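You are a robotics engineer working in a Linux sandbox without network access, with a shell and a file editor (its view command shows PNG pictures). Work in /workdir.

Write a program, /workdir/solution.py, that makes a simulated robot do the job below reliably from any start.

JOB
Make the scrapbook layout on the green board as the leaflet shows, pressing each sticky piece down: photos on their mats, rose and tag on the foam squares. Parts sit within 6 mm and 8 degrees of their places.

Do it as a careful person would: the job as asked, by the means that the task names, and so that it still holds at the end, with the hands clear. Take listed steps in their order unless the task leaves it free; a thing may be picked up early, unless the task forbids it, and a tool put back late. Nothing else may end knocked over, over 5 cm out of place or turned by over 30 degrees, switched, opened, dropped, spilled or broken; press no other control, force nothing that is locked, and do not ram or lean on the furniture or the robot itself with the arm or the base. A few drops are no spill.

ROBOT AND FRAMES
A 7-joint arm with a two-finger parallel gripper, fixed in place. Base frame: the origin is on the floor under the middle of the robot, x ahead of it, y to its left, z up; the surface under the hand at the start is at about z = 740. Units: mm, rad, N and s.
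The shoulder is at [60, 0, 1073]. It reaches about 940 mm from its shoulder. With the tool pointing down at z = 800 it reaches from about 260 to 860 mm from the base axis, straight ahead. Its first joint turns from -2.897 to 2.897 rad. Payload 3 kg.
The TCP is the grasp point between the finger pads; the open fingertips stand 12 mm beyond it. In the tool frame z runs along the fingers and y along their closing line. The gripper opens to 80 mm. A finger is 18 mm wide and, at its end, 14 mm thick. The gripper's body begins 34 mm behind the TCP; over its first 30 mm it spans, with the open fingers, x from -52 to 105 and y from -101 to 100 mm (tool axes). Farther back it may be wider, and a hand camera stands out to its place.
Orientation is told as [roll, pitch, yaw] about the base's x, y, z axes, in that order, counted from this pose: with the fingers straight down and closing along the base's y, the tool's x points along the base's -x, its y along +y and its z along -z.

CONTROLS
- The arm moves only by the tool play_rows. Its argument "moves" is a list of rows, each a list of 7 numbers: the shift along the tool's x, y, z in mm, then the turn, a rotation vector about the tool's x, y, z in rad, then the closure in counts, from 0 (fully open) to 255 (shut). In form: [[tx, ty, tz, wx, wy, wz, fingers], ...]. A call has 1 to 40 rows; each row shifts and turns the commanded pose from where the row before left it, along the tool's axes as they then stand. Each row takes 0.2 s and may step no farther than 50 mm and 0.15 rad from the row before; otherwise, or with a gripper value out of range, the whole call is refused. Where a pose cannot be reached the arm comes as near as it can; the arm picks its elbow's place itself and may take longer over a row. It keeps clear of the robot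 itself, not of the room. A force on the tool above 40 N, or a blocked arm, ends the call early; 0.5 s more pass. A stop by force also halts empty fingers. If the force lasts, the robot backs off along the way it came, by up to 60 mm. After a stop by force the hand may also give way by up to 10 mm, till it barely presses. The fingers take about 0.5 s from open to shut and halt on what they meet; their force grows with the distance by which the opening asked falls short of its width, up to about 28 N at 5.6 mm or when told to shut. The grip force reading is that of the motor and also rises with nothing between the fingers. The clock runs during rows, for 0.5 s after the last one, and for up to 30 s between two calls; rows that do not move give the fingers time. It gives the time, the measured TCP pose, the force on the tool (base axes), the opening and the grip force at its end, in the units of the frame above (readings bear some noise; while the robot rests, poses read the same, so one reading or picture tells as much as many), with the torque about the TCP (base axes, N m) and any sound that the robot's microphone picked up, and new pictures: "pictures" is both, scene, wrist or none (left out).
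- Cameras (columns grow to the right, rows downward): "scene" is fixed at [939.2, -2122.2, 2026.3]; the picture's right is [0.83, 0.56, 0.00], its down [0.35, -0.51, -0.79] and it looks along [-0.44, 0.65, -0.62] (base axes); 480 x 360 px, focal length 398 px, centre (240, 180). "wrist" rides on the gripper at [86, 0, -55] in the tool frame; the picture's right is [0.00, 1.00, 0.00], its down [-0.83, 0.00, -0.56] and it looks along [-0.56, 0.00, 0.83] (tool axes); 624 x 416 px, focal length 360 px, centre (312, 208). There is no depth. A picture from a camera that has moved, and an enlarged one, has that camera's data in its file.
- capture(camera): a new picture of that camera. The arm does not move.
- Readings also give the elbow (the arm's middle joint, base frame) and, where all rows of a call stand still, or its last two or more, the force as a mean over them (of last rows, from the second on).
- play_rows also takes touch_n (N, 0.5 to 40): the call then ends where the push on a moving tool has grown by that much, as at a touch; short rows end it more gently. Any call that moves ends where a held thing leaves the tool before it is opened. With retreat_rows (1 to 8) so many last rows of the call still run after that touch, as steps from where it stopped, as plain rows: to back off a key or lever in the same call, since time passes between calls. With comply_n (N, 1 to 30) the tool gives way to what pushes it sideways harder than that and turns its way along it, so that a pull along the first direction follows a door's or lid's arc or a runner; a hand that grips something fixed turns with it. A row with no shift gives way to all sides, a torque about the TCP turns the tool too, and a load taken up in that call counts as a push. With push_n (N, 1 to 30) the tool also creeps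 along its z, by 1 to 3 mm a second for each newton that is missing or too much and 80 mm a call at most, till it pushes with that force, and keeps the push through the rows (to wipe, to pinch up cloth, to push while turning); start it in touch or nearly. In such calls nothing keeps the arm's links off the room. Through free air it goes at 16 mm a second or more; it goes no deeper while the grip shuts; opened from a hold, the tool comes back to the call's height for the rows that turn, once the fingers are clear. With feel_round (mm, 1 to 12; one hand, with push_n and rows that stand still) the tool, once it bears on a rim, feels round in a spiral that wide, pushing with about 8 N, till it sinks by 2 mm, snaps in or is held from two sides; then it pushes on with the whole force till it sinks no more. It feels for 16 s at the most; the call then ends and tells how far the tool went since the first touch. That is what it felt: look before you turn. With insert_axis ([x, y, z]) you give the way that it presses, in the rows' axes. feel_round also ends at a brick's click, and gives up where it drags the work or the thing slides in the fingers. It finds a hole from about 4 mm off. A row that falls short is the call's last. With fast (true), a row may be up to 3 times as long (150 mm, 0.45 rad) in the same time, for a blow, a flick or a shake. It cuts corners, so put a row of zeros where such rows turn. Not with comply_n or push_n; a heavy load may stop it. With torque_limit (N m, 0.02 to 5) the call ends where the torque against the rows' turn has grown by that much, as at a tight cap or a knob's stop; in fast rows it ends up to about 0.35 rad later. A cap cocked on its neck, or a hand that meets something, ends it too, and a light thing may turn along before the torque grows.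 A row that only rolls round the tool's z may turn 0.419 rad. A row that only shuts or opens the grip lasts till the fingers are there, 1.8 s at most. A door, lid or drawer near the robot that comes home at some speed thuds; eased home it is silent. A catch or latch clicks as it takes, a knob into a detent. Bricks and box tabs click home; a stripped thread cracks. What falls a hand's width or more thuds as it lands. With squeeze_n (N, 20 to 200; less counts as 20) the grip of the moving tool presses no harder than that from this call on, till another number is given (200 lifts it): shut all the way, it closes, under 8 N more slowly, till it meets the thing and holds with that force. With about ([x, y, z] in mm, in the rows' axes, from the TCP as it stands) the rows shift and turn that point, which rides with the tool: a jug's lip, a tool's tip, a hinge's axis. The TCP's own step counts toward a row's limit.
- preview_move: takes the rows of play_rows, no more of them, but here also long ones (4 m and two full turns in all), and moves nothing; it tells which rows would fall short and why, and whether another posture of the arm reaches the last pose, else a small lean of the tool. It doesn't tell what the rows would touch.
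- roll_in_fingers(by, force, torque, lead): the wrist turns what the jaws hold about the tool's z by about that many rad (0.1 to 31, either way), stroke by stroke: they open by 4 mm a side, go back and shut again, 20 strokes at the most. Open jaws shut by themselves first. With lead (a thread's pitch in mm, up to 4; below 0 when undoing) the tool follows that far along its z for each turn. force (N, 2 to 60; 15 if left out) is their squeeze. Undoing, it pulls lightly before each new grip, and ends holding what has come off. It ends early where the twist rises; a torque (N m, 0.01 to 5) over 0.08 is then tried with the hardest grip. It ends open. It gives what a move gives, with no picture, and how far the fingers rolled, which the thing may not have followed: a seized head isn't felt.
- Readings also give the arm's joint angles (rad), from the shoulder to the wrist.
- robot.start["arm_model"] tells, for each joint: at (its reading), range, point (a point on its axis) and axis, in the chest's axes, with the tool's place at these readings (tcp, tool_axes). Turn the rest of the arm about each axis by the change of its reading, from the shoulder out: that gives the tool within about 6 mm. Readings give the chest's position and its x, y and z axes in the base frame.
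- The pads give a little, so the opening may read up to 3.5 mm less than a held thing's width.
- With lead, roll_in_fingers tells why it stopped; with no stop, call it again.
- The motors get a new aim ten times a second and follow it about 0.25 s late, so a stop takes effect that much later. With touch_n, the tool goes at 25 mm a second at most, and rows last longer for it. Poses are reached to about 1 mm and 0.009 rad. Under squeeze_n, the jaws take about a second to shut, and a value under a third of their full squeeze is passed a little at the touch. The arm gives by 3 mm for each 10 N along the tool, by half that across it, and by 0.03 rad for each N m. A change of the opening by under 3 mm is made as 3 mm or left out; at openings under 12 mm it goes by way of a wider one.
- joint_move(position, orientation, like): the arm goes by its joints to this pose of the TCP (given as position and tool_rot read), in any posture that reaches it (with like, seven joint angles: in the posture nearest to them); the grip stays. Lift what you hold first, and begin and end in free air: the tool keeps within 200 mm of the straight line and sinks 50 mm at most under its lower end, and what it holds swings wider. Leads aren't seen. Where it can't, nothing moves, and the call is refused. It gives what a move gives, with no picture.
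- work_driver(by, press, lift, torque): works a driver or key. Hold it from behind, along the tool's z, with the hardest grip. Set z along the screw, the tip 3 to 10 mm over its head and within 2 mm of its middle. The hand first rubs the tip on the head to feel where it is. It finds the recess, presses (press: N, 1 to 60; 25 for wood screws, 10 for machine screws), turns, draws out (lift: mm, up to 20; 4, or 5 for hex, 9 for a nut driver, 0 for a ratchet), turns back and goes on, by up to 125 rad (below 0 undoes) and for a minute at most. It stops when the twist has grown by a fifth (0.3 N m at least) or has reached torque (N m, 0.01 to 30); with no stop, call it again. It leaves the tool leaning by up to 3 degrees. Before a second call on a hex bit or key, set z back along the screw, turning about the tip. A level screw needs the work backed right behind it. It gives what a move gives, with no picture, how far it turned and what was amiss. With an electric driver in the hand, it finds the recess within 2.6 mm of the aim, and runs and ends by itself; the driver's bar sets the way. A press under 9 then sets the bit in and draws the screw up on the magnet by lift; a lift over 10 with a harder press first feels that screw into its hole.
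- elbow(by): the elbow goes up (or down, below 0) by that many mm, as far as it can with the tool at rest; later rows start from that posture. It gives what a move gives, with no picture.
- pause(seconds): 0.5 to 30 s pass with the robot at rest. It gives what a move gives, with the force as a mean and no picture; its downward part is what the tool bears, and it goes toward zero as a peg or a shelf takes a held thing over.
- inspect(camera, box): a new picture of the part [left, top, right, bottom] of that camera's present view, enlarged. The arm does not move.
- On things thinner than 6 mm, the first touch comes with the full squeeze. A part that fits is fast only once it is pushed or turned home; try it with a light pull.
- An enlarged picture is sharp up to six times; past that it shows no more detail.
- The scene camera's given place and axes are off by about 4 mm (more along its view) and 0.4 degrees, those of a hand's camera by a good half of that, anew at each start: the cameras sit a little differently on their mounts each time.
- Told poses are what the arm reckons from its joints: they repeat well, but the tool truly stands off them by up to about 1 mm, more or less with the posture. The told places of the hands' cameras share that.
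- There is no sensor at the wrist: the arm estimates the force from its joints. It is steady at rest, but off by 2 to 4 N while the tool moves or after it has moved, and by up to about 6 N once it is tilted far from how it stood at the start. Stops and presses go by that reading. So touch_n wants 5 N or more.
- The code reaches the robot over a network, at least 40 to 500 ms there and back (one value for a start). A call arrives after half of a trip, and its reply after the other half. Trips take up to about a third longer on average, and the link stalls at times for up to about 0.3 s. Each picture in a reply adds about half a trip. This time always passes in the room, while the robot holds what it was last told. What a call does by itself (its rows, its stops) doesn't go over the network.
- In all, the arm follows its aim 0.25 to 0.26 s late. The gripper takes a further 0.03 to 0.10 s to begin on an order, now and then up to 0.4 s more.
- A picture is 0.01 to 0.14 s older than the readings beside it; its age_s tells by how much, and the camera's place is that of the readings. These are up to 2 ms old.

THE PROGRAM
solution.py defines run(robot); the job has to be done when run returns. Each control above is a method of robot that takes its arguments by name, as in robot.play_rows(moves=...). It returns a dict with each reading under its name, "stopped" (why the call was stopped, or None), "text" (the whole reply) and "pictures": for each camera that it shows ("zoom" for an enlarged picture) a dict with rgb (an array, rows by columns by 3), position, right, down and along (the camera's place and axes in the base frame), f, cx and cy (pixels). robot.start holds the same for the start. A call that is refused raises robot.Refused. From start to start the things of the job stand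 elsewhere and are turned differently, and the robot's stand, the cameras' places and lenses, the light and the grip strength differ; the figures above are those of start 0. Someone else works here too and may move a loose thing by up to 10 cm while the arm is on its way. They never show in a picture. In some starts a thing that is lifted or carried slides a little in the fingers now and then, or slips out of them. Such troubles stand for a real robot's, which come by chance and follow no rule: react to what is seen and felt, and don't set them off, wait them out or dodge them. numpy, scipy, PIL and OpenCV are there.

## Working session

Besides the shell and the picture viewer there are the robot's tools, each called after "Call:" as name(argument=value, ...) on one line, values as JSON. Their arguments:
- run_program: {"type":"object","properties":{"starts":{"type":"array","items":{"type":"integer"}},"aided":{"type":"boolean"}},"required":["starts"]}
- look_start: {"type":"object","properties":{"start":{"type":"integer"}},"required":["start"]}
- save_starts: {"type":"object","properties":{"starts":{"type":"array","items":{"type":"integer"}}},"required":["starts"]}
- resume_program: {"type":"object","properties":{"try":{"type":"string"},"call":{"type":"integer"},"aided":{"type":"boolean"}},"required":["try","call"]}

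Start 0 reads:
time_s: 0.0
position: [393.1, 397.7, 997.5]
tool_rot: [0.0, 0.0, 0.0]
contact_force: [0.0, 0.0, 0.0]
torque: [0.0, 0.0, 0.0]
finger_gap: 80.0
gripper_force: 0.1
joint angles: [0.846, 0.003, 0.028, 2.265, 0.0, 0.873, 0.874]
elbow: [114.2, 64.1, 1388.9]
chest position: [0.0, 0.1, 1072.9]
chest axes: [[1.0, 0.0, 0.0], [0.0, 1.0, 0.0], [0.0, 0.0, 1.0]]
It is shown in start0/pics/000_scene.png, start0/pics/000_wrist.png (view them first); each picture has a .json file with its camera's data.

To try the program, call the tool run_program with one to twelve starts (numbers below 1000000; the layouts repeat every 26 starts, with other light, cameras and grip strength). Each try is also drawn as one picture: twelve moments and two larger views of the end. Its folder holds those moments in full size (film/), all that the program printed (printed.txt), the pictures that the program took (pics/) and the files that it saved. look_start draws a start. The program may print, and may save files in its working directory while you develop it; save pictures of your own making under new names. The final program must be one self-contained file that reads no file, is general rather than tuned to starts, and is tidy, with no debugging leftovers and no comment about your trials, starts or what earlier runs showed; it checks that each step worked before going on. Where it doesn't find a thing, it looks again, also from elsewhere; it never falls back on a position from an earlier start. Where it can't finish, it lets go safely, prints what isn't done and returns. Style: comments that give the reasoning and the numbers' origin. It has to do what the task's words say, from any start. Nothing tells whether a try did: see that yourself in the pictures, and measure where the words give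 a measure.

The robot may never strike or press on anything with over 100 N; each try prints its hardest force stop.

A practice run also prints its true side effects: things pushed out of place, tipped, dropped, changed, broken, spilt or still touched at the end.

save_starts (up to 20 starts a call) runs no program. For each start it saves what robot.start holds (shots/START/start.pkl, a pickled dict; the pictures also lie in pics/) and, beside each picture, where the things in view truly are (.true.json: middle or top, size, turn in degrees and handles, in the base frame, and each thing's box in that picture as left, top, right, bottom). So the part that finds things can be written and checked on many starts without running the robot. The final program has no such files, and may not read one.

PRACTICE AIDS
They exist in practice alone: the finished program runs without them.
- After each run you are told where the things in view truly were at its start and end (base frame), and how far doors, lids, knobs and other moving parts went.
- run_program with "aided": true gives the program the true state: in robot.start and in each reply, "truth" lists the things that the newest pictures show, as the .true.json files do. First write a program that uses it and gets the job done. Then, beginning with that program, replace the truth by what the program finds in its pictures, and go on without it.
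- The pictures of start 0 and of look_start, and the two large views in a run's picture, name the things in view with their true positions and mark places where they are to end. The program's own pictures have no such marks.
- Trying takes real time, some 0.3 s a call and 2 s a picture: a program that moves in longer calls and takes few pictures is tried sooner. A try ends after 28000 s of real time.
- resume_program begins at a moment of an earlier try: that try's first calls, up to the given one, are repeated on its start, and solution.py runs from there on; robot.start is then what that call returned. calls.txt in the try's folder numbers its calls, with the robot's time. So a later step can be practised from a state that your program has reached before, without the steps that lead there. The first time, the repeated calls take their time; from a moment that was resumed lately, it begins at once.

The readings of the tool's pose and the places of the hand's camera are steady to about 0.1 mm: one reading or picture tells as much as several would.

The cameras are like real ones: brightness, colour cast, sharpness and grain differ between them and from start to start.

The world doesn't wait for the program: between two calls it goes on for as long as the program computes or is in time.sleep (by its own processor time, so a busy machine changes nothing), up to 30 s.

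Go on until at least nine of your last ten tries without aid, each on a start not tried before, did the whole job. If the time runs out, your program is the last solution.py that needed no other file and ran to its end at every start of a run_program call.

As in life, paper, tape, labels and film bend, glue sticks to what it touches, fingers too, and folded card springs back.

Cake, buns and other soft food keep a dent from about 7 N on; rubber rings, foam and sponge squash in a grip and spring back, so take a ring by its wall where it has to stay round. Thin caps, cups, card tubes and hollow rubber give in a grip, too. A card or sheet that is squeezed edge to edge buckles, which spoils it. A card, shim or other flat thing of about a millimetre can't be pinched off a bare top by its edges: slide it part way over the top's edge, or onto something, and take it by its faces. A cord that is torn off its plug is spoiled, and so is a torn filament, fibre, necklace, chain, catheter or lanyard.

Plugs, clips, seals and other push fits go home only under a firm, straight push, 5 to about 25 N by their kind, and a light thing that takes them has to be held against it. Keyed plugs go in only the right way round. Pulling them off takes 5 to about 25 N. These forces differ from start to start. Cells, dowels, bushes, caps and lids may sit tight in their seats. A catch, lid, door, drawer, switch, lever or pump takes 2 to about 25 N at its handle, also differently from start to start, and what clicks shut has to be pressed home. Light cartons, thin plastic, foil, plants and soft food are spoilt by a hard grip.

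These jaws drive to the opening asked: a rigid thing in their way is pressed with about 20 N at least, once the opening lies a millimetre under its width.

```bash
cd /workdir; ls -laR . | head -50; cat start0/pics/*.json; nproc; free -g; python3 -c "import cv2, scipy, numpy, sys; print(cv2.__version__, scipy.__version__, numpy.__version__, sys.version)"
```

```text
.:
total 16
drwxr-xr-x  4 agent agent 4096 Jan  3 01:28 .
drwxr-xr-x 22 root  root  4096 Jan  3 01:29 ..
drwxr-xr-x  2 agent agent 4096 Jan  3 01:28 pics
drwxr-xr-x  3 agent agent 4096 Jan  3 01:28 start0

./pics:
total 8
drwxr-xr-x 2 agent agent 4096 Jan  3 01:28 .
drwxr-xr-x 4 agent agent 4096 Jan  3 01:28 ..

./start0:
total 12
drwxr-xr-x 3 agent agent 4096 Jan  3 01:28 .
drwxr-xr-x 4 agent agent 4096 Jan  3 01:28 ..
drwxr-xr-x 2 agent agent 4096 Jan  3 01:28 pics

./start0/pics:
total 736
drwxr-xr-x 2 agent agent   4096 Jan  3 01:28 .
drwxr-xr-x 3 agent agent   4096 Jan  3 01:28 ..
-rw-r--r-- 1 agent agent    195 Jan  1  1970 000_scene.json
-rw-r--r-- 1 agent agent 308024 Jan  1  1970 000_scene.png
-rw-r--r-- 1 agent agent    193 Jan  1  1970 000_wrist.json
-rw-r--r-- 1 agent agent 425583 Jan  1  1970 000_wrist.png
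{"position": [939.2, -2122.2, 2026.3], "right": [0.8278, 0.561, 0.0], "down": [0.3455, -0.5098, -0.7879], "along": [-0.442, 0.6522, -0.6158], "f": 398.4, "cx": 240.0, "cy": 180.0, "age_s": 0.111}{"position": [307.3, 398.5, 1051.6], "right": [-0.001, 1.0, -0.0021], "down": [0.8272, 0.0021, 0.5621], "along": [0.5621, -0.0012, -0.8272], "f": 360.4, "cx": 312.0, "cy": 208.0, "age_s": 0.03}2
               total        used        free      shared  buff/cache   available
Mem:               3           0           3           0           0           3
Swap:              0           0           0
4.12.0 1.16.1 2.3.5 3.13.15 (main, Aug  5 2026, 12:25:43) [GCC 15.3.0]
```

View /workdir/start0/pics/000_scene.png

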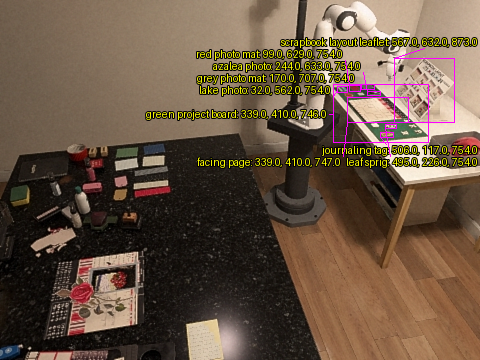

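View /workdir/start0/pics/000_wrist.png

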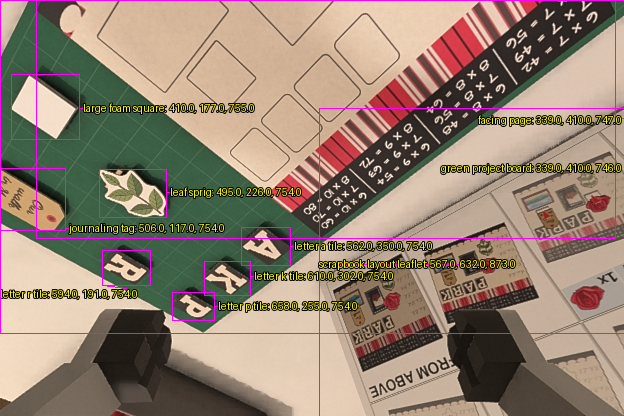

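Call:
save_starts(starts=[0,1,2,3,4,5,6,7,8,9,10,11,12])

```text
shots/0: start.pkl, pics/000_scene.true.json, pics/000_wrist.true.json
shots/1: start.pkl, pics/000_scene.true.json, pics/000_wrist.true.json
shots/2: start.pkl, pics/000_scene.true.json, pics/000_wrist.true.json
shots/3: start.pkl, pics/000_scene.true.json, pics/000_wrist.true.json
shots/4: start.pkl, pics/000_scene.true.json, pics/000_wrist.true.json
shots/5: start.pkl, pics/000_scene.true.json, pics/000_wrist.true.json
shots/6: start.pkl, pics/000_scene.true.json, pics/000_wrist.true.json
shots/7: start.pkl, pics/000_scene.true.json, pics/000_wrist.true.json
shots/8: start.pkl, pics/000_scene.true.json, pics/000_wrist.true.json
shots/9: start.pkl, pics/000_scene.true.json, pics/000_wrist.true.json
shots/10: start.pkl, pics/000_scene.true.json, pics/000_wrist.true.json
shots/11: start.pkl, pics/000_scene.true.json, pics/000_wrist.true.json
shots/12: start.pkl, pics/000_scene.true.json, pics/000_wrist.true.json
```

Call:
look_start(start=1)

```text
time_s: 0.0
position: [400.5, 274.7, 986.1]
tool_rot: [0.0, -0.002, 0.0]
contact_force: [0.0, 0.0, 0.0]
torque: [0.0, 0.0, 0.0]
finger_gap: 79.9
gripper_force: 0.0
joint angles: [0.668, -0.209, 0.01, 2.545, 0.002, 0.805, 0.677]
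elbow: [70.9, 10.0, 1399.1]
chest position: [0.0, 0.1, 1073.0]
chest axes: [[1.0, 0.0, 0.0], [0.0, 1.0, 0.0], [0.0, 0.0, 1.0]]
pictures: runs/002_start1/pics/000_scene.png, runs/002_start1/pics/000_wrist.png
```

```bash
cd /workdir; cat shots/0/pics/000_scene.true.json; echo; cat shots/0/pics/000_wrist.true.json; echo; python3 -c "
import pickle
d=pickle.load(open('shots/0/start.pkl','rb'))
for k,v in d.items():
    if k!='pictures': print(k,':',v)
print({k:{kk:(vv if kk!='rgb' else vv.shape) for kk,vv in v.items()} for k,v in d['pictures'].items()})
"
```

```text
{"time_s": 0.0, "things": [{"name": "grey photo mat", "centre": [170.0, 707.0, 754.0], "size": [58.0, 84.0, 2.0], "yaw": -45.0, "tilt": 0, "foot_top_z": [753.0, 755.0], "box": [361, 84, 374, 89]}, {"name": "azalea photo", "centre": [244.0, 633.0, 754.0], "size": [50.0, 76.0, 2.0], "yaw": -45.0, "tilt": 0, "foot_top_z": [753.0, 755.0], "box": [367, 91, 380, 95]}, {"name": "red photo mat", "centre": [99.0, 629.0, 754.0], "size": [84.0, 58.0, 2.0], "yaw": -45.0, "tilt": 0, "foot_top_z": [753.0, 755.0], "box": [349, 85, 360, 91]}, {"name": "lake photo", "centre": [32.0, 562.0, 754.0], "size": [76.0, 50.0, 2.0], "yaw": -45.0, "tilt": 0, "foot_top_z": [753.0, 755.0], "box": [337, 86, 347, 92]}, {"name": "large foam square", "centre": [410.0, 177.0, 755.0], "size": [38.0, 38.0, 5.0], "yaw": -45.0, "tilt": 0, "foot_top_z": [753.0, 758.0]}, {"name": "journaling tag", "centre": [506.0, 117.0, 754.0], "size": [44.0, 70.0, 2.0], "yaw": -45.0, "tilt": 0, "foot_top_z": [753.0, 755.0], "box": [380, 132, 393, 137]}, {"name": "leaf sprig", "centre": [495.0, 226.0, 754.0], "size": [45.0, 69.0, 2.0], "yaw": -45.0, "tilt": 0, "foot_top_z": [753.0, 755.0], "box": [385, 124, 396, 128]}, {"name": "letter p tile", "centre": [658.0,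 255.0, 754.0], "size": [31.0, 42.0, 3.0], "yaw": -45.0, "tilt": 0, "foot_top_z": [753.0, 756.0]}, {"name": "letter a tile", "centre": [562.0, 350.0, 754.0], "size": [36.0, 42.0, 3.0], "yaw": -45.0, "tilt": 0, "foot_top_z": [753.0, 756.0]}, {"name": "letter r tile", "centre": [594.0, 191.0, 754.0], "size": [33.0, 42.0, 3.0], "yaw": -45.0, "tilt": 0, "foot_top_z": [753.0, 756.0]}, {"name": "letter k tile", "centre": [610.0, 302.0, 754.0], "size": [34.0, 42.0, 3.0], "yaw": -45.0, "tilt": 0, "foot_top_z": [753.0, 756.0]}, {"name": "facing page", "centre": [339.0, 410.0, 747.0], "size": [305.0, 305.0, 2.0], "yaw": -45.0, "tilt": 0, "foot_top_z": [746.0, 747.0], "box": [347, 97, 408, 122]}, {"name": "green project board", "centre": [339.0, 410.0, 746.0], "size": [760.0, 320.0, 13.0], "yaw": -45.0, "tilt": 0, "foot_top_z": [740.0, 753.0], "box": [333, 84, 428, 142]}, {"name": "scrapbook layout leaflet", "centre": [567.0, 632.0, 873.0], "size": [420.0, 193.0, 265.0], "yaw": -51.0, "tilt": 0, "foot_top_z": [740.0, 1005.0], "box": [394, 58, 454, 122]}]}
{"time_s": 0.0, "things": [{"name": "grey photo mat", "centre": [170.0, 707.0, 754.0], "size": [58.0, 84.0, 2.0], "yaw": -45.0, "tilt": 0, "foot_top_z": [753.0, 755.0]}, {"name": "azalea photo", "centre": [244.0, 633.0, 754.0], "size": [50.0, 76.0, 2.0], "yaw": -45.0, "tilt": 0, "foot_top_z": [753.0, 755.0]}, {"name": "red photo mat", "centre": [99.0, 629.0, 754.0], "size": [84.0, 58.0, 2.0], "yaw": -45.0, "tilt": 0, "foot_top_z": [753.0, 755.0]}, {"name": "lake photo", "centre": [32.0, 562.0, 754.0], "size": [76.0, 50.0, 2.0], "yaw": -45.0, "tilt": 0, "foot_top_z": [753.0, 755.0]}, {"name": "large foam square", "centre": [410.0, 177.0, 755.0], "size": [38.0, 38.0, 5.0], "yaw": -45.0, "tilt": 0, "foot_top_z": [753.0, 758.0], "box":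 [11, 74, 79, 139]}, {"name": "journaling tag", "centre": [506.0, 117.0, 754.0], "size": [44.0, 70.0, 2.0], "yaw": -45.0, "tilt": 0, "foot_top_z": [753.0, 755.0], "box": [0, 168, 65, 230]}, {"name": "leaf sprig", "centre": [495.0, 226.0, 754.0], "size": [45.0, 69.0, 2.0], "yaw": -45.0, "tilt": 0, "foot_top_z": [753.0, 755.0], "box": [99, 169, 166, 217]}, {"name": "letter p tile", "centre": [658.0, 255.0, 754.0], "size": [31.0, 42.0, 3.0], "yaw": -45.0, "tilt": 0, "foot_top_z": [753.0, 756.0], "box": [172, 292, 214, 320]}, {"name": "letter a tile", "centre": [562.0, 350.0, 754.0], "size": [36.0, 42.0, 3.0], "yaw": -45.0, "tilt": 0, "foot_top_z": [753.0, 756.0], "box": [241, 227, 290, 265]}, {"name": "letter r tile", "centre": [594.0, 191.0, 754.0], "size": [33.0, 42.0, 3.0], "yaw": -45.0, "tilt": 0, "foot_top_z": [753.0, 756.0], "box": [102, 250, 150, 285]}, {"name": "letter k tile", "centre": [610.0, 302.0, 754.0], "size": [34.0, 42.0, 3.0], "yaw": -45.0, "tilt": 0, "foot_top_z": [753.0, 756.0], "box": [204, 261, 250, 295]}, {"name": "facing page", "centre": [339.0, 410.0, 747.0], "size": [305.0, 305.0, 2.0], "yaw": -45.0, "tilt": 0, "foot_top_z": [746.0, 747.0], "box": [36, 0, 615, 238]}, {"name": "green project board", "centre": [339.0, 410.0, 746.0], "size": [760.0, 320.0, 13.0], "yaw": -45.0, "tilt": 0, "foot_top_z": [740.0, 753.0], "box": [0, 0, 624, 333]}, {"name": "scrapbook layout leaflet", "centre": [567.0, 632.0, 873.0], "size": [420.0, 193.0, 265.0], "yaw": -51.0, "tilt": 0, "foot_top_z": [740.0, 1005.0], "box": [319, 108, 624, 416]}]}
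stopped : None
text : time_s: 0.0
position: [393.1, 397.7, 997.5]
tool_rot: [0.0, 0.0, 0.0]
contact_force: [0.0, 0.0, 0.0]
torque: [0.0, 0.0, 0.0]
finger_gap: 80.0
gripper_force: 0.1
joint angles: [0.846, 0.003, 0.028, 2.265, 0.0, 0.873, 0.874]
elbow: [114.2, 64.1, 1388.9]
chest position: [0.0, 0.1, 1072.9]
chest axes: [[1.0, 0.0, 0.0], [0.0, 1.0, 0.0], [0.0, 0.0, 1.0]]
time_s : 0.0
position : [393.1, 397.7, 997.5]
tool_rot : [0.0, 0.0, 0.0]
contact_force : [0.0, 0.0, 0.0]
torque : [0.0, 0.0, 0.0]
finger_gap : 80.0
gripper_force : 0.1
joint angles : [0.846, 0.003, 0.028, 2.265, 0.0, 0.873, 0.874]
elbow : [114.2, 64.1, 1388.9]
chest position : [0.0, 0.1, 1072.9]
chest axes : [[1.0, 0.0, 0.0], [0.0, 1.0, 0.0], [0.0, 0.0, 1.0]]
arm_model : {'at': [0.84666, 0.00436, 0.02723, 2.26579, -0.0007, 0.87197, 0.87476], 'range': [[-2.86234, 2.86234], [-1.72788, 1.72788], [-2.86234, 2.86234], [0.10472, 3.03687], [-2.86234, 2.86234], [-0.57596, 3.12414], [-3.64774, 2.07694]], 'point': [[60.0, 0.0, 0.0], [60.0, 0.0, 0.0], [60.9, 1.0, 316.0], [113.9, 64.3, 315.6], [336.5, 330.4, 131.6], [336.5, 330.4, 131.6], [393.0, 397.8, 24.5]], 'axis': [[0.0, 0.0, 1.0], [-0.7491, 0.6625, 0.0], [0.0029, 0.0033, 1.0], [-0.7668, 0.6419, 0.0001], [0.4911, 0.5868, -0.6438], [-0.7671, 0.6415, -0.0005], [-0.0001, -0.0008, -1.0]], 'slides': [False, False, False, False, False, False, False], 'tcp': [393.0, 397.7, -75.5], 'tool_axes': [[-1.0, 0.0004, 0.0001], [0.0004, 1.0, -0.0008], [-0.0001, -0.0008, -1.0]]}
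{'scene': {'position': array([  939.2, -2122.2,  2026.3]), 'right': array([0.8278, 0.561 , 0.    ]), 'down': array([ 0.3455, -0.5098, -0.7879]), 'along': array([-0.442 ,  0.6522, -0.6158]), 'f': 398.4, 'cx': 240.0, 'cy': 180.0, 'age_s': 0.111, 'rgb': (360, 480, 3)}, 'wrist': {'position': array([ 307.3,  398.5, 1051.6]), 'right': array([-0.001 ,  1.    , -0.0021]), 'down': array([0.8272, 0.0021, 0.5621]), 'along': array([ 0.5621, -0.0012, -0.8272]), 'f': 360.4, 'cx': 312.0, 'cy': 208.0, 'age_s': 0.03, 'rgb': (416, 624, 3)}}
```

View /workdir/runs/002_start1/pics/000_scene.png

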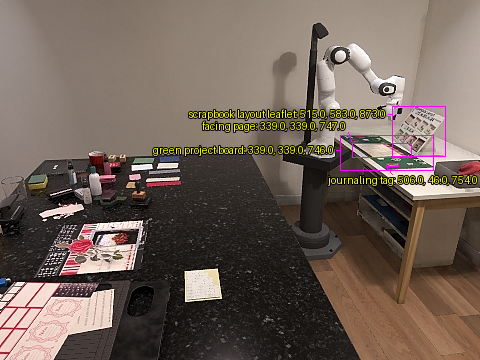

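View /workdir/runs/002_start1/pics/000_wrist.png

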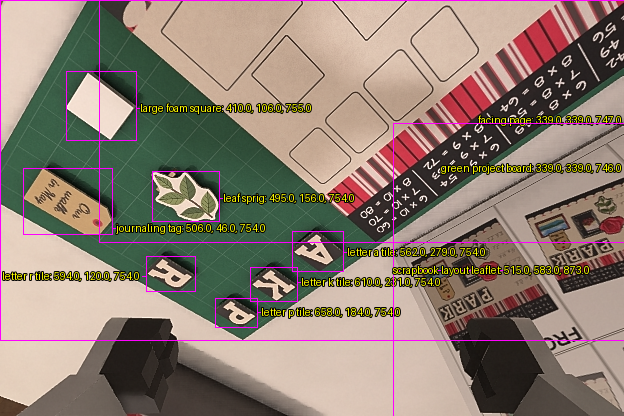

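Call:
save_starts(starts=[13,14,15,16,17,18,19,20,21,22,23,24,25])

```text
shots/13: start.pkl, pics/000_scene.true.json, pics/000_wrist.true.json
shots/14: start.pkl, pics/000_scene.true.json, pics/000_wrist.true.json
shots/15: start.pkl, pics/000_scene.true.json, pics/000_wrist.true.json
shots/16: start.pkl, pics/000_scene.true.json, pics/000_wrist.true.json
shots/17: start.pkl, pics/000_scene.true.json, pics/000_wrist.true.json
shots/18: start.pkl, pics/000_scene.true.json, pics/000_wrist.true.json
shots/19: start.pkl, pics/000_scene.true.json, pics/000_wrist.true.json
shots/20: start.pkl, pics/000_scene.true.json, pics/000_wrist.true.json
shots/21: start.pkl, pics/000_scene.true.json, pics/000_wrist.true.json
shots/22: start.pkl, pics/000_scene.true.json, pics/000_wrist.true.json
shots/23: start.pkl, pics/000_scene.true.json, pics/000_wrist.true.json
shots/24: start.pkl, pics/000_scene.true.json, pics/000_wrist.true.json
shots/25: start.pkl, pics/000_scene.true.json, pics/000_wrist.true.json
```

```bash
cd /workdir; cat > tmp_show.py <<'E'
import json,pickle,numpy as np,cv2
ims=[]
for s in range(26):
    d=pickle.load(open(f'shots/{s}/start.pkl','rb'))
    T={}
    for c in ('scene','wrist'):
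        for t in json.load(open(f'shots/{s}/pics/000_{c}.true.json'))['things']: T[t['name']]=t
    b=T['green project board']; a=np.radians(b['yaw']); R=np.array([[np.cos(a),-np.sin(a)],[np.sin(a),np.cos(a)]])
    print(s,d['position'],d['tool_rot'],'board',b['centre'],b['yaw'],'f',d['pictures']['wrist']['f'])
    if s<8:
      for n,t in T.items():
        p=R.T@(np.array(t['centre'][:2])-b['centre'][:2])
        print('    ',n,np.round(p),t['centre'][2],t['yaw']-b['yaw'],t['size'])
    ims.append(cv2.resize(d['pictures']['wrist']['rgb'],(390,260),interpolation=cv2.INTER_AREA))
ims+= [ims[0]*0]*2
m=np.vstack([np.hstack(ims[i*4:i*4+4]) for i in range(7)])
cv2.imwrite('pics/mosaic.png',m[...,::-1])
E
python3 tmp_show.py
```

```text
0 [393.1, 397.7, 997.5] [0.0, 0.0, 0.0] board [339.0, 410.0, 746.0] -45.0 f 360.4
     grey photo mat [-330.   91.] 754.0 0.0 [58.0, 84.0, 2.0]
     azalea photo [-225.   91.] 754.0 0.0 [50.0, 76.0, 2.0]
     red photo mat [-325.  -15.] 754.0 0.0 [84.0, 58.0, 2.0]
     lake photo [-325. -110.] 754.0 0.0 [76.0, 50.0, 2.0]
     large foam square [ 215. -115.] 755.0 0.0 [38.0, 38.0, 5.0]
     journaling tag [325. -89.] 754.0 0.0 [44.0, 70.0, 2.0]
     leaf sprig [240. -20.] 754.0 0.0 [45.0, 69.0, 2.0]
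     letter p tile [335. 116.] 754.0 0.0 [31.0, 42.0, 3.0]
     letter a tile [200. 115.] 754.0 0.0 [36.0, 42.0, 3.0]
     letter r tile [335.  25.] 754.0 0.0 [33.0, 42.0, 3.0]
     letter k tile [268. 115.] 754.0 0.0 [34.0, 42.0, 3.0]
     facing page [0. 0.] 747.0 0.0 [305.0, 305.0, 2.0]
     green project board [0. 0.] 746.0 0.0 [760.0, 320.0, 13.0]
     scrapbook layout leaflet [  4. 318.] 873.0 -6.0 [420.0, 193.0, 265.0]
1 [400.5, 274.7, 986.1] [0.0, -0.002, 0.0] board [339.0, 339.0, 746.0] -45.0 f 360.4
     large foam square [ 215. -115.] 755.0 0.0 [38.0, 38.0, 5.0]
     journaling tag [325. -89.] 754.0 0.0 [44.0, 70.0, 2.0]
     leaf sprig [240. -19.] 754.0 0.0 [45.0, 69.0, 2.0]
     letter p tile [335. 116.] 754.0 0.0 [31.0, 42.0, 3.0]
     letter a tile [200. 115.] 754.0 0.0 [36.0, 42.0, 3.0]
     letter r tile [335.  25.] 754.0 0.0 [33.0, 42.0, 3.0]
     letter k tile [268. 115.] 754.0 0.0 [34.0, 42.0, 3.0]
     facing page [0. 0.] 747.0 0.0 [305.0, 305.0, 2.0]
     green project board [0. 0.] 746.0 0.0 [760.0, 320.0, 13.0]
     scrapbook layout leaflet [-48. 297.] 873.0 -6.0 [420.0, 193.0, 265.0]
2 [238.2, 334.2, 1003.7] [0.0, 0.0, 0.001] board [580.0, 200.0, 746.0] -90.0 f 360.4
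     grey photo mat [-330.   90.] 754.0 0.0 [58.0, 84.0, 2.0]
     azalea photo [-225.   90.] 754.0 0.0 [50.0, 76.0, 2.0]
     red photo mat [-325.  -15.] 754.0 0.0 [84.0, 58.0, 2.0]
     lake photo [-325. -110.] 754.0 0.0 [76.0, 50.0, 2.0]
     large foam square [ 215. -115.] 755.0 0.0 [38.0, 38.0, 5.0]
     chipboard rose [-220. -105.] 754.0 0.0 [68.0, 57.0, 2.0]
     journaling tag [325. -90.] 754.0 0.0 [44.0, 70.0, 2.0]
     leaf sprig [240. -20.] 754.0 0.0 [45.0, 69.0, 2.0]
     letter p tile [335. 115.] 754.0 0.0 [31.0, 42.0, 3.0]
     letter k tile [268. 115.] 754.0 0.0 [34.0, 42.0, 3.0]
     facing page [0. 0.] 747.0 0.0 [305.0, 305.0, 2.0]
     green project board [0. 0.] 746.0 0.0 [760.0, 320.0, 13.0]
3 [400.7, -156.9, 1032.1] [0.0, 0.0, 0.001] board [480.0, 150.0, 746.0] -90.0 f 360.4
     large foam square [ 215. -115.] 755.0 0.0 [38.0, 38.0, 5.0]
     journaling tag [325. -90.] 754.0 0.0 [44.0, 70.0, 2.0]
     leaf sprig [240. -20.] 754.0 0.0 [45.0, 69.0, 2.0]
     letter p tile [335. 115.] 754.0 0.0 [31.0, 42.0, 3.0]
     letter a tile [200. 115.] 754.0 0.0 [36.0, 42.0, 3.0]
     letter r tile [335.  25.] 754.0 0.0 [33.0, 42.0, 3.0]
     letter k tile [268. 115.] 754.0 0.0 [34.0, 42.0, 3.0]
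     facing page [0. 0.] 747.0 0.0 [305.0, 305.0, 2.0]
     green project board [0. 0.] 746.0 0.0 [760.0, 320.0, 13.0]Traceback (most recent call last):
  File "/workdir/tmp_show.py", line 8, in <module>
    b=T['green project board']; a=np.radians(b['yaw']); R=np.array([[np.cos(a),-np.sin(a)],[np.sin(a),np.cos(a)]])
      ~^^^^^^^^^^^^^^^^^^^^^^^
KeyError: 'green project board'
```

```bash
cd /workdir; cat > tmp_show.py <<'E'
import json,pickle,numpy as np,cv2
ims=[];sc=[]
for s in range(26):
    d=pickle.load(open(f'shots/{s}/start.pkl','rb'))
    ims.append(cv2.resize(d['pictures']['wrist']['rgb'],(390,260),interpolation=cv2.INTER_AREA))
    sc.append(cv2.resize(d['pictures']['scene']['rgb'],(400,300),interpolation=cv2.INTER_AREA))
    for L in (ims,sc): cv2.putText(L[-1],str(s),(5,20),0,0.7,(0,255,255),2)
    T={}
    for c in ('scene','wrist'):
        for t in json.load(open(f'shots/{s}/pics/000_{c}.true.json'))['things']: T[t['name']]=t
    if 'green project board' not in T:
        print(s,d['position'],d['tool_rot'],list(T)); continue
    b=T['green project board']; a=np.radians(b['yaw']); R=np.array([[np.cos(a),-np.sin(a)],[np.sin(a),np.cos(a)]])
    print(s,d['position'],d['tool_rot'],'board',b['centre'],b['yaw'],'f',d['pictures']['wrist']['f'], d['chest position'])
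    print('     ',end='')
    for n,t in T.items():
        p=R.T@(np.array(t['centre'][:2])-b['centre'][:2])
        if n not in('facing page','green project board'): print(n.split()[-2][:4]+n.split()[-1][:3],np.round(p).astype(int),t['yaw']-b['yaw'],end='; ')
    print()
ims+= [ims[0]*0]*2; sc+=[sc[0]*0]*2
m=np.vstack([np.hstack(ims[i*4:i*4+4]) for i in range(7)])
cv2.imwrite('pics/mosaic.png',m[...,::-1])
m=np.vstack([np.hstack(sc[i*4:i*4+4]) for i in range(7)])
cv2.imwrite('pics/mosaic_s.png',m[...,::-1])
E
python3 tmp_show.py
```

```text
0 [393.1, 397.7, 997.5] [0.0, 0.0, 0.0] board [339.0, 410.0, 746.0] -45.0 f 360.4 [0.0, 0.1, 1072.9]
     photmat [-330   91] 0.0; azalpho [-225   91] 0.0; photmat [-325  -15] 0.0; lakepho [-325 -110] 0.0; foamsqu [ 215 -115] 0.0; jourtag [325 -89] 0.0; leafspr [240 -20] 0.0; ptil [335 116] 0.0; atil [200 115] 0.0; rtil [335  25] 0.0; ktil [268 115] 0.0; layolea [  4 318] -6.0; 
1 [400.5, 274.7, 986.1] [0.0, -0.002, 0.0] board [339.0, 339.0, 746.0] -45.0 f 360.4 [0.0, 0.1, 1073.0]
     foamsqu [ 215 -115] 0.0; jourtag [325 -89] 0.0; leafspr [240 -19] 0.0; ptil [335 116] 0.0; atil [200 115] 0.0; rtil [335  25] 0.0; ktil [268 115] 0.0; layolea [-48 297] -6.0; 
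2 [238.2, 334.2, 1003.7] [0.0, 0.0, 0.001] board [580.0, 200.0, 746.0] -90.0 f 360.4 [-0.1, 0.0, 1073.0]
     photmat [-330   90] 0.0; azalpho [-225   90] 0.0; photmat [-325  -15] 0.0; lakepho [-325 -110] 0.0; foamsqu [ 215 -115] 0.0; chipros [-220 -105] 0.0; jourtag [325 -90] 0.0; leafspr [240 -20] 0.0; ptil [335 115] 0.0; ktil [268 115] 0.0; 
3 [400.7, -156.9, 1032.1] [0.0, 0.0, 0.001] board [480.0, 150.0, 746.0] -90.0 f 360.4 [0.2, 0.2, 1073.1]
     foamsqu [ 215 -115] 0.0; jourtag [325 -90] 0.0; leafspr [240 -20] 0.0; ptil [335 115] 0.0; atil [200 115] 0.0; rtil [335  25] 0.0; ktil [268 115] 0.0; 
4 [209.1, 473.1, 990.0] [0.0, 0.0, -0.002] ['grey photo mat', 'azalea photo', 'red photo mat', 'lake photo', 'large foam square', 'chipboard rose', 'journaling tag', 'leaf sprig', 'letter p tile', 'letter a tile', 'letter r tile', 'letter k tile']
5 [355.2, 432.3, 1077.9] [0.0, 0.0, 0.0] board [339.0, 481.0, 746.0] -45.0 f 360.4 [-0.0, -0.1, 1073.0]
     photmat [-330   91] 0.0; azalpho [-225   91] 0.0; photmat [-325  -15] 0.0; lakepho [-325 -110] 0.0; foamsqu [ 216 -115] 0.0; jourtag [326 -90] 0.0; leafspr [240 -20] 0.0; ptil [336 115] 0.0; atil [200 115] 0.0; rtil [335  25] 0.0; ktil [268 115] 0.0; layolea [-66 333] 4.0; 
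6 [99.0, 536.0, 1027.2] [0.004, 0.002, 0.002] board [304.0, 516.0, 746.0] -45.0 f 360.4 [-0.0, -0.1, 1073.0]
     photmat [-330   90] 0.0; azalpho [-225   91] 0.0; photmat [-325  -15] 0.0; foamsqu [ 215 -115] 0.0; chipros [-221 -105] 0.0; jourtag [325 -90] 0.0; leafspr [240 -20] 0.0; ptil [334 115] 0.0; atil [200 115] 0.0; rtil [335  25] 0.0; ktil [268 115] 0.0; 
7 [439.8, 205.3, 1072.8] [0.0, 0.0, 0.0] board [445.0, 445.0, 746.0] -45.0 f 360.4 [-0.1, 0.0, 1073.0]
     photmat [-330   91] 0.0; azalpho [-225   91] 0.0; photmat [-325  -14] 0.0; foamsqu [ 215 -115] 0.0; jourtag [325 -89] 0.0; leafspr [240 -19] 0.0; ptil [335 116] 0.0; atil [200 115] 0.0; rtil [335  25] 0.0; ktil [268 115] 0.0; 
8 [204.6, 393.9, 1018.2] [0.0, 0.0, 0.002] ['grey photo mat', 'azalea photo', 'red photo mat', 'lake photo', 'large foam square', 'chipboard rose', 'journaling tag', 'leaf sprig', 'letter p tile', 'letter a tile', 'letter r tile', 'letter k tile']
9 [501.7, 61.7, 1000.7] [0.002, 0.002, -0.002] ['red photo mat', 'lake photo', 'large foam square', 'chipboard rose', 'journaling tag', 'leaf sprig', 'letter p tile', 'letter a tile', 'letter r tile', 'letter k tile']
10 [197.3, 473.9, 1052.7] [0.0, 0.0, 0.0] board [410.0, 481.0, 746.0] -45.0 f 360.4 [-0.0, -0.0, 1073.0]
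     photmat [-330   90] 0.0; azalpho [-225   91] 0.0; photmat [-325  -15] 0.0; lakepho [-325 -110] 0.0; foamsqu [ 216 -115] 0.0; chipros [-220 -105] 0.0; jourtag [325 -91] 0.0; leafspr [240 -20] 0.0; ptil [335 115] 0.0; atil [200 115] 0.0; rtil [335  25] 0.0; ktil [268 115] 0.0; 
11 [366.7, 101.6, 1063.2] [0.0, 0.0, 0.0] ['grey photo mat', 'azalea photo', 'red photo mat', 'lake photo', 'large foam square', 'chipboard rose', 'journaling tag', 'leaf sprig', 'letter p tile', 'letter a tile', 'letter r tile', 'letter k tile']
12 [294.5, 457.5, 1081.6] [0.0, 0.0, 0.002] ['grey photo mat', 'azalea photo', 'red photo mat', 'lake photo', 'large foam square', 'chipboard rose', 'journaling tag', 'leaf sprig']
13 [470.2, 121.0, 1010.4] [0.0, 0.0, 0.005] board [530.0, 150.0, 746.0] -90.0 f 360.4 [0.1, 0.0, 1072.9]
     photmat [-330   90] 0.0; azalpho [-225   90] 0.0; photmat [-325  -15] 0.0; lakepho [-325 -110] 0.0; foamsqu [ 215 -115] 0.0; chipros [-220 -105] 0.0; jourtag [325 -90] 0.0; leafspr [240 -20] 0.0; ptil [335 115] 0.0; atil [200 115] 0.0; rtil [335  25] 0.0; ktil [268 115] 0.0; layolea [-106  305] 4.0; 
14 [-65.3, 442.1, 1020.9] [0.0, 0.0, 0.0] ['grey photo mat', 'azalea photo', 'red photo mat', 'lake photo', 'large foam square', 'chipboard rose', 'journaling tag', 'leaf sprig']
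15 [487.9, 182.9, 1011.8] [0.0, 0.0, 0.0] board [304.0, 445.0, 746.0] -45.0 f 360.4 [0.2, 0.0, 1073.1]
     jourtag [325 -90] 0.0; leafspr [240 -19] 0.0; ptil [334 115] 0.0; atil [200 115] 0.0; rtil [335  25] 0.0; ktil [268 115] 0.0; 
16 [400.7, 273.4, 983.9] [0.0, 0.0, 0.0] board [410.0, 481.0, 746.0] -45.0 f 360.4 [-0.4, 0.2, 1072.8]
     photmat [-330   90] 0.0; azalpho [-225   91] 0.0; photmat [-325  -15] 0.0; lakepho [-325 -110] 0.0; foamsqu [ 216 -115] 0.0; chipros [-220 -105] 0.0; jourtag [325 -91] 0.0; leafspr [240 -20] 0.0; ptil [335 115] 0.0; atil [200 115] 0.0; rtil [335  25] 0.0; ktil [268 115] 0.0; 
17 [402.1, 236.7, 995.2] [0.0, 0.0, 0.0] board [410.0, 481.0, 746.0] -45.0 f 360.4 [0.0, 0.0, 1073.0]
     photmat [-330   90] 0.0; photmat [-325  -15] 0.0; foamsqu [ 216 -115] 0.0; jourtag [325 -91] 0.0; leafspr [240 -20] 0.0; ptil [335 115] 0.0; atil [200 115] 0.0; rtil [335  25] 0.0; ktil [268 115] 0.0; 
18 [363.8, 425.4, 1008.5] [0.0, 0.0, 0.0] board [410.0, 481.0, 746.0] -45.0 f 360.4 [0.0, 0.2, 1073.0]
     photmat [-330   90] 0.0; azalpho [-225   91] 0.0; photmat [-325  -15] 0.0; lakepho [-325 -110] 0.0; foamsqu [ 216 -115] 0.0; jourtag [325 -91] 0.0; leafspr [240 -20] 0.0; ptil [335 115] 0.0; atil [200 115] 0.0; rtil [335  25] 0.0; ktil [268 115] 0.0; layolea [ -8 310] 8.0; 
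19 [495.9, 195.3, 1003.7] [0.0, 0.0, -0.002] board [580.0, 200.0, 746.0] -90.0 f 360.4 [-0.0, -0.2, 1072.8]
     photmat [-330   90] 0.0; azalpho [-225   90] 0.0; photmat [-325  -15] 0.0; foamsqu [ 215 -115] 0.0; chipros [-220 -105] 0.0; jourtag [325 -90] 0.0; leafspr [240 -20] 0.0; ptil [335 115] 0.0; atil [200 115] 0.0; rtil [335  25] 0.0; ktil [268 115] 0.0; 
20 [343.5, 377.6, 1071.9] [0.0, 0.0, 0.0] board [304.0, 516.0, 746.0] -45.0 f 360.4 [-0.1, -0.0, 1072.9]
     photmat [-330   90] 0.0; photmat [-325  -15] 0.0; foamsqu [ 215 -115] 0.0; jourtag [325 -90] 0.0; leafspr [240 -20] 0.0; ptil [334 115] 0.0; atil [200 115] 0.0; rtil [335  25] 0.0; ktil [268 115] 0.0; 
21 [460.3, 149.4, 1030.7] [0.0, 0.002, 0.0] board [480.0, 150.0, 746.0] -90.0 f 360.4 [-0.0, 0.2, 1072.9]
     photmat [-330   90] 0.0; azalpho [-225   90] 0.0; photmat [-325  -15] 0.0; lakepho [-325 -110] 0.0; foamsqu [-215  -15] 0.0; chipros [-220 -105] 0.0; jourtag [325 -90] 0.0; leafspr [240 -20] 0.0; ptil [335 115] 0.0; atil [200 115] 0.0; ktil [268 115] 0.0; layolea [-124  307] 7.0; 
22 [460.2, 168.1, 1027.6] [0.0, 0.0, -0.002] board [375.0, 375.0, 746.0] -45.0 f 360.4 [0.0, -0.1, 1072.9]
     photmat [-330   90] 0.0; azalpho [-226   90] 0.0; photmat [-325  -16] 0.0; lakepho [-325 -110] 0.0; foamsqu [ 215 -116] 0.0; chipros [-220 -105] 0.0; jourtag [325 -91] 0.0; leafspr [240 -21] 0.0; ptil [335 115] 0.0; atil [200 115] 0.0; rtil [334  25] 0.0; ktil [268 115] 0.0; 
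23 [393.2, 284.2, 1079.5] [0.0, 0.0, 0.0] board [339.0, 481.0, 746.0] -45.0 f 360.4 [-0.2, 0.1, 1072.8]
     photmat [-330   91] 0.0; azalpho [-225   91] 0.0; photmat [-325  -15] 0.0; lakepho [-325 -110] 0.0; foamsqu [ 216 -115] 0.0; jourtag [326 -90] 0.0; leafspr [240 -20] 0.0; ptil [336 115] 0.0; atil [200 115] 0.0; rtil [335  25] 0.0; ktil [268 115] 0.0; 
24 [527.3, 152.1, 983.4] [0.0, 0.0, 0.0] board [580.0, 200.0, 746.0] -90.0 f 360.4 [0.1, -0.1, 1072.9]
     photmat [-330   90] 0.0; azalpho [-225   90] 0.0; photmat [-325  -15] 0.0; lakepho [-325 -110] 0.0; foamsqu [ 215 -115] 0.0; jourtag [325 -90] 0.0; leafspr [240 -20] 0.0; ptil [335 115] 0.0; atil [200 115] 0.0; rtil [335  25] 0.0; ktil [268 115] 0.0; layolea [-121  305] -2.0; 
25 [-54.6, 482.2, 1041.4] [0.0, 0.0, 0.002] ['grey photo mat', 'azalea photo', 'red photo mat', 'lake photo', 'large foam square', 'chipboard rose', 'journaling tag', 'leaf sprig', 'letter a tile']
```

View /workdir/pics/mosaic.png

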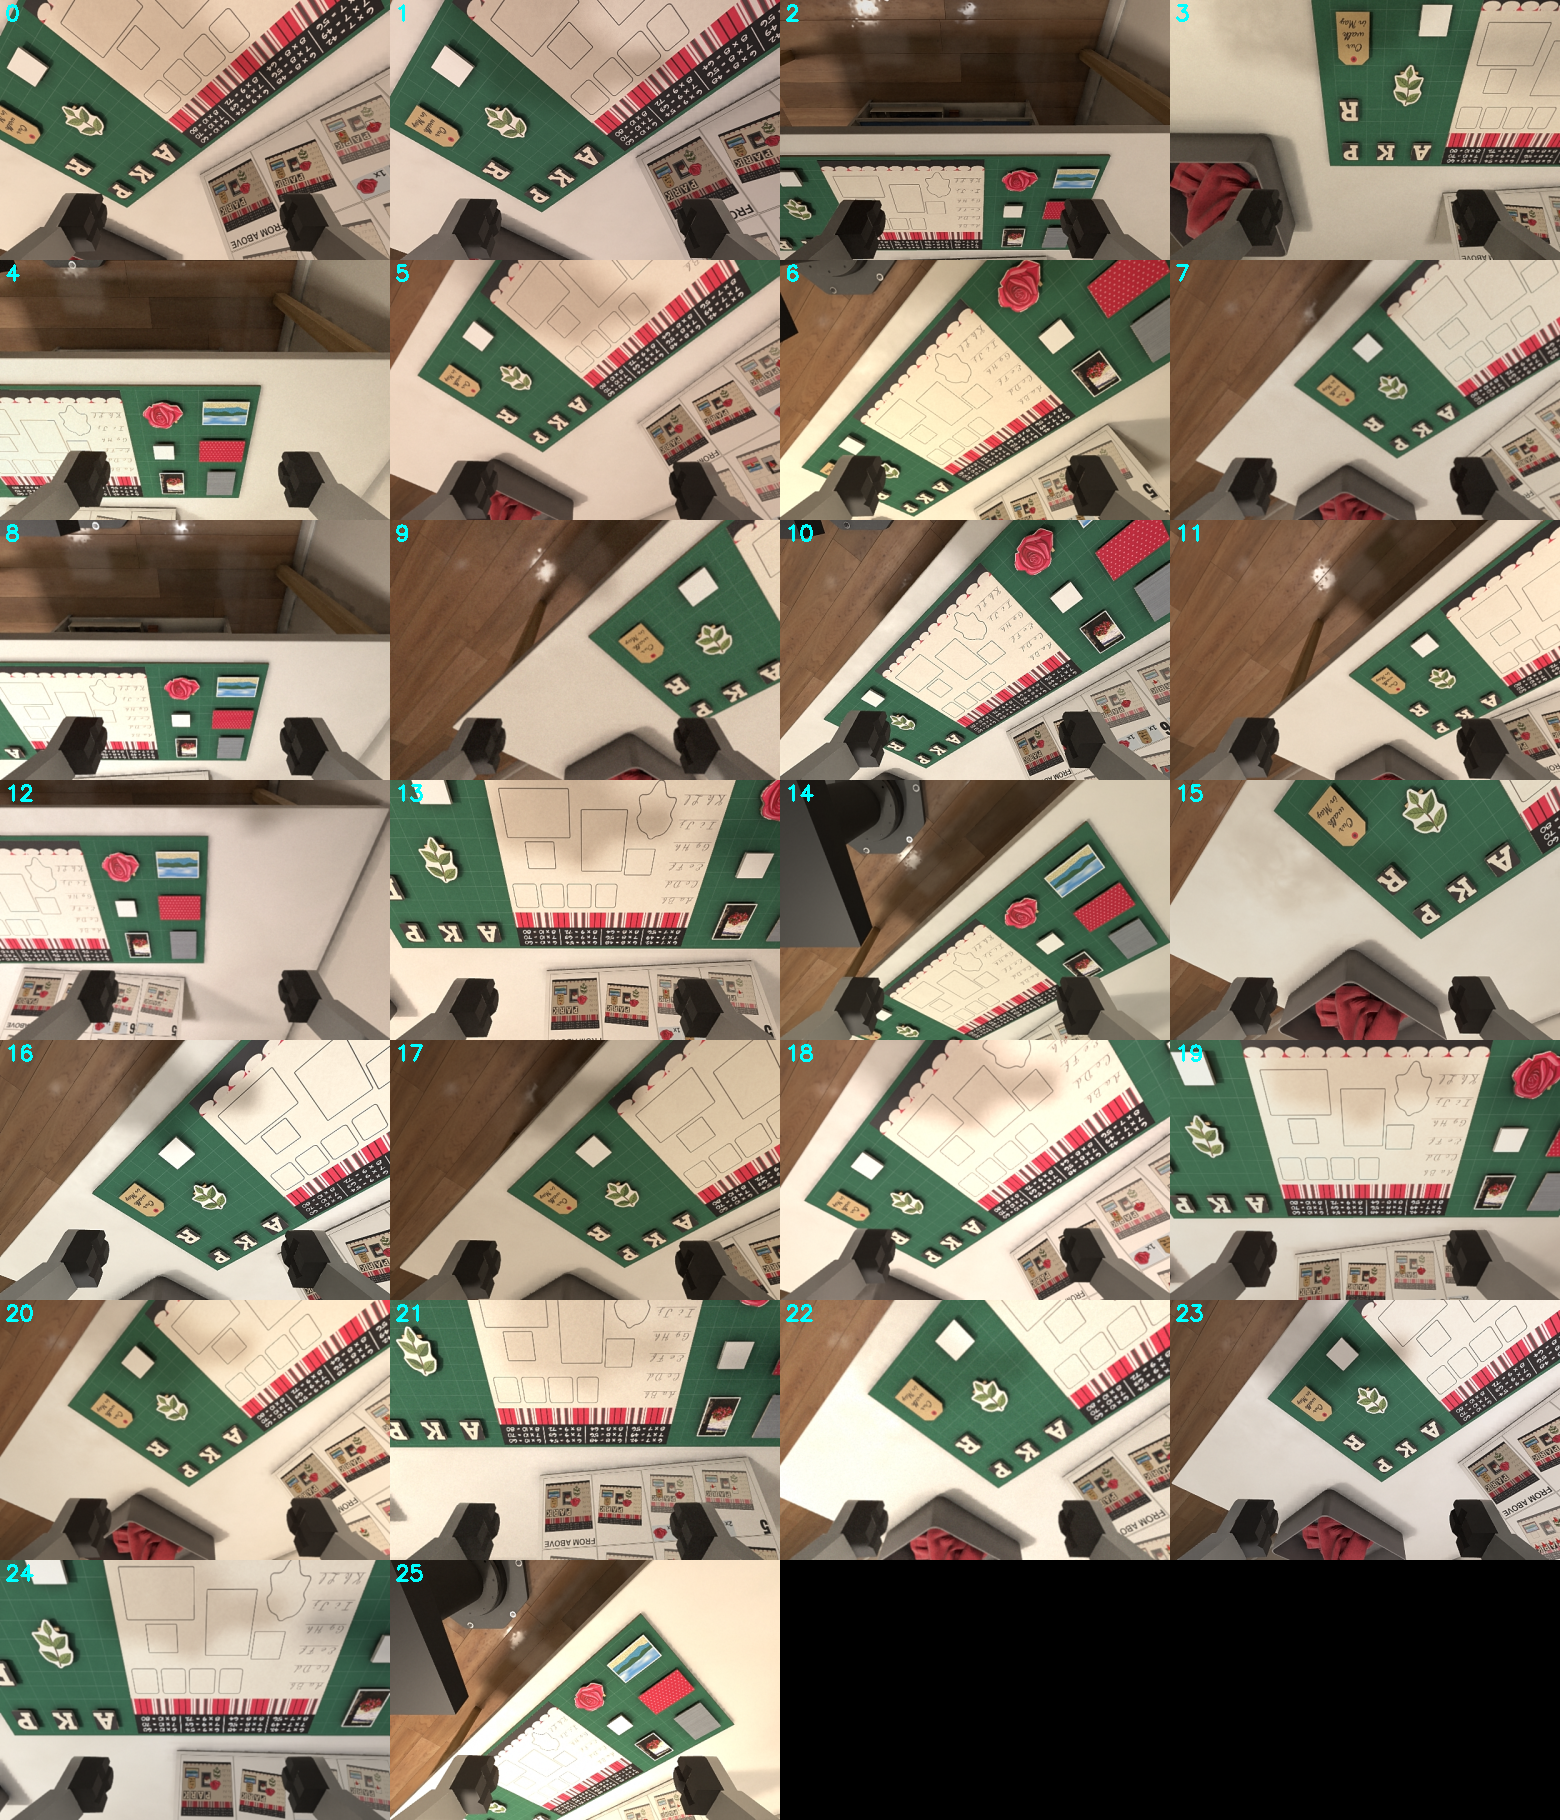

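```bash
cd /workdir; mkdir -p dev; cat > dev/base.py <<'E'
import numpy as np, cv2, json, pickle
from scipy.spatial.transform import Rotation as Rot
R0=np.diag([-1.,1.,-1.])
def rot_of(rpy): return Rot.from_euler('xyz',rpy).as_matrix()@R0
def Rz(a): return Rot.from_euler('z',a).as_matrix()
class Arm:
    def __init__(s,robot):
        s.r=robot; s.last=robot.start; s.grip=0; s.sync()
    def sync(s):
        s.p=np.array(s.last['position'],float); s.R=rot_of(s.last['tool_rot'])
    def rows(s,p,R,step=45,turn=0.14):
        p=np.array(p,float)
        rv=Rot.from_matrix(s.R.T@R).as_rotvec()
        n=max(1,int(np.ceil(np.linalg.norm(p-s.p)/step)),int(np.ceil(np.linalg.norm(rv)/turn)))
        out=[];Rc=s.R
        for i in range(n):
            out.append([*map(float,Rc.T@((p-s.p)/n)),*map(float,rv/n),int(s.grip)])
            Rc=Rc@Rot.from_rotvec(rv/n).as_matrix()
        s.p=p;s.R=R
        return out
    def play(s,rows,**k):
        s.last=s.r.play_rows(moves=rows,**k)
        if s.last['stopped']: print('STOP',s.last['stopped']); s.sync()
        return s.last
    def go(s,p,R=None,step=45,**k):
        return s.play(s.rows(p,s.R if R is None else R,step),**k)
E
cat dev/base.py > solution.py; cat >> solution.py <<'E'
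def run(robot):
    A=Arm(robot)
    print(robot.start['truth'])
    T={t['name']:t for t in robot.start['truth']} if isinstance(robot.start['truth'],list) else {t['name']:t for t in robot.start['truth']['things']}
    b=T['green project board']; a=np.radians(b['yaw']); B=Rz(a); c=np.array([*b['centre'][:2],0])
    W=lambda u,v,z:c+B@np.array([u,v,z])
    def ori(yaw=0,pitch=0): return Rz(a+np.pi/2+yaw)@Rot.from_euler('y',pitch).as_matrix()@R0
    r=A.go(W(0,30,1050),ori(),pictures='wrist')
    print(r['text'])
    r=A.go(W(-20,50,1000),ori(0,-0.45),pictures='wrist')
    print(r['text'])
    robot.inspect(camera='wrist',box=[100,60,520,340])
    for bx in ([100,60,310,200],[310,60,520,200],[100,200,310,340],[310,200,520,340]): robot.inspect(camera='wrist',box=bx)
    for u in (0,-270,270):
        r=A.go(W(u,-10,1000),ori(0,0.55),pictures='wrist')
        print(r['text'])
        robot.inspect(camera='wrist',box=[100,20,520,330])
E
```

```text
(no output)
```

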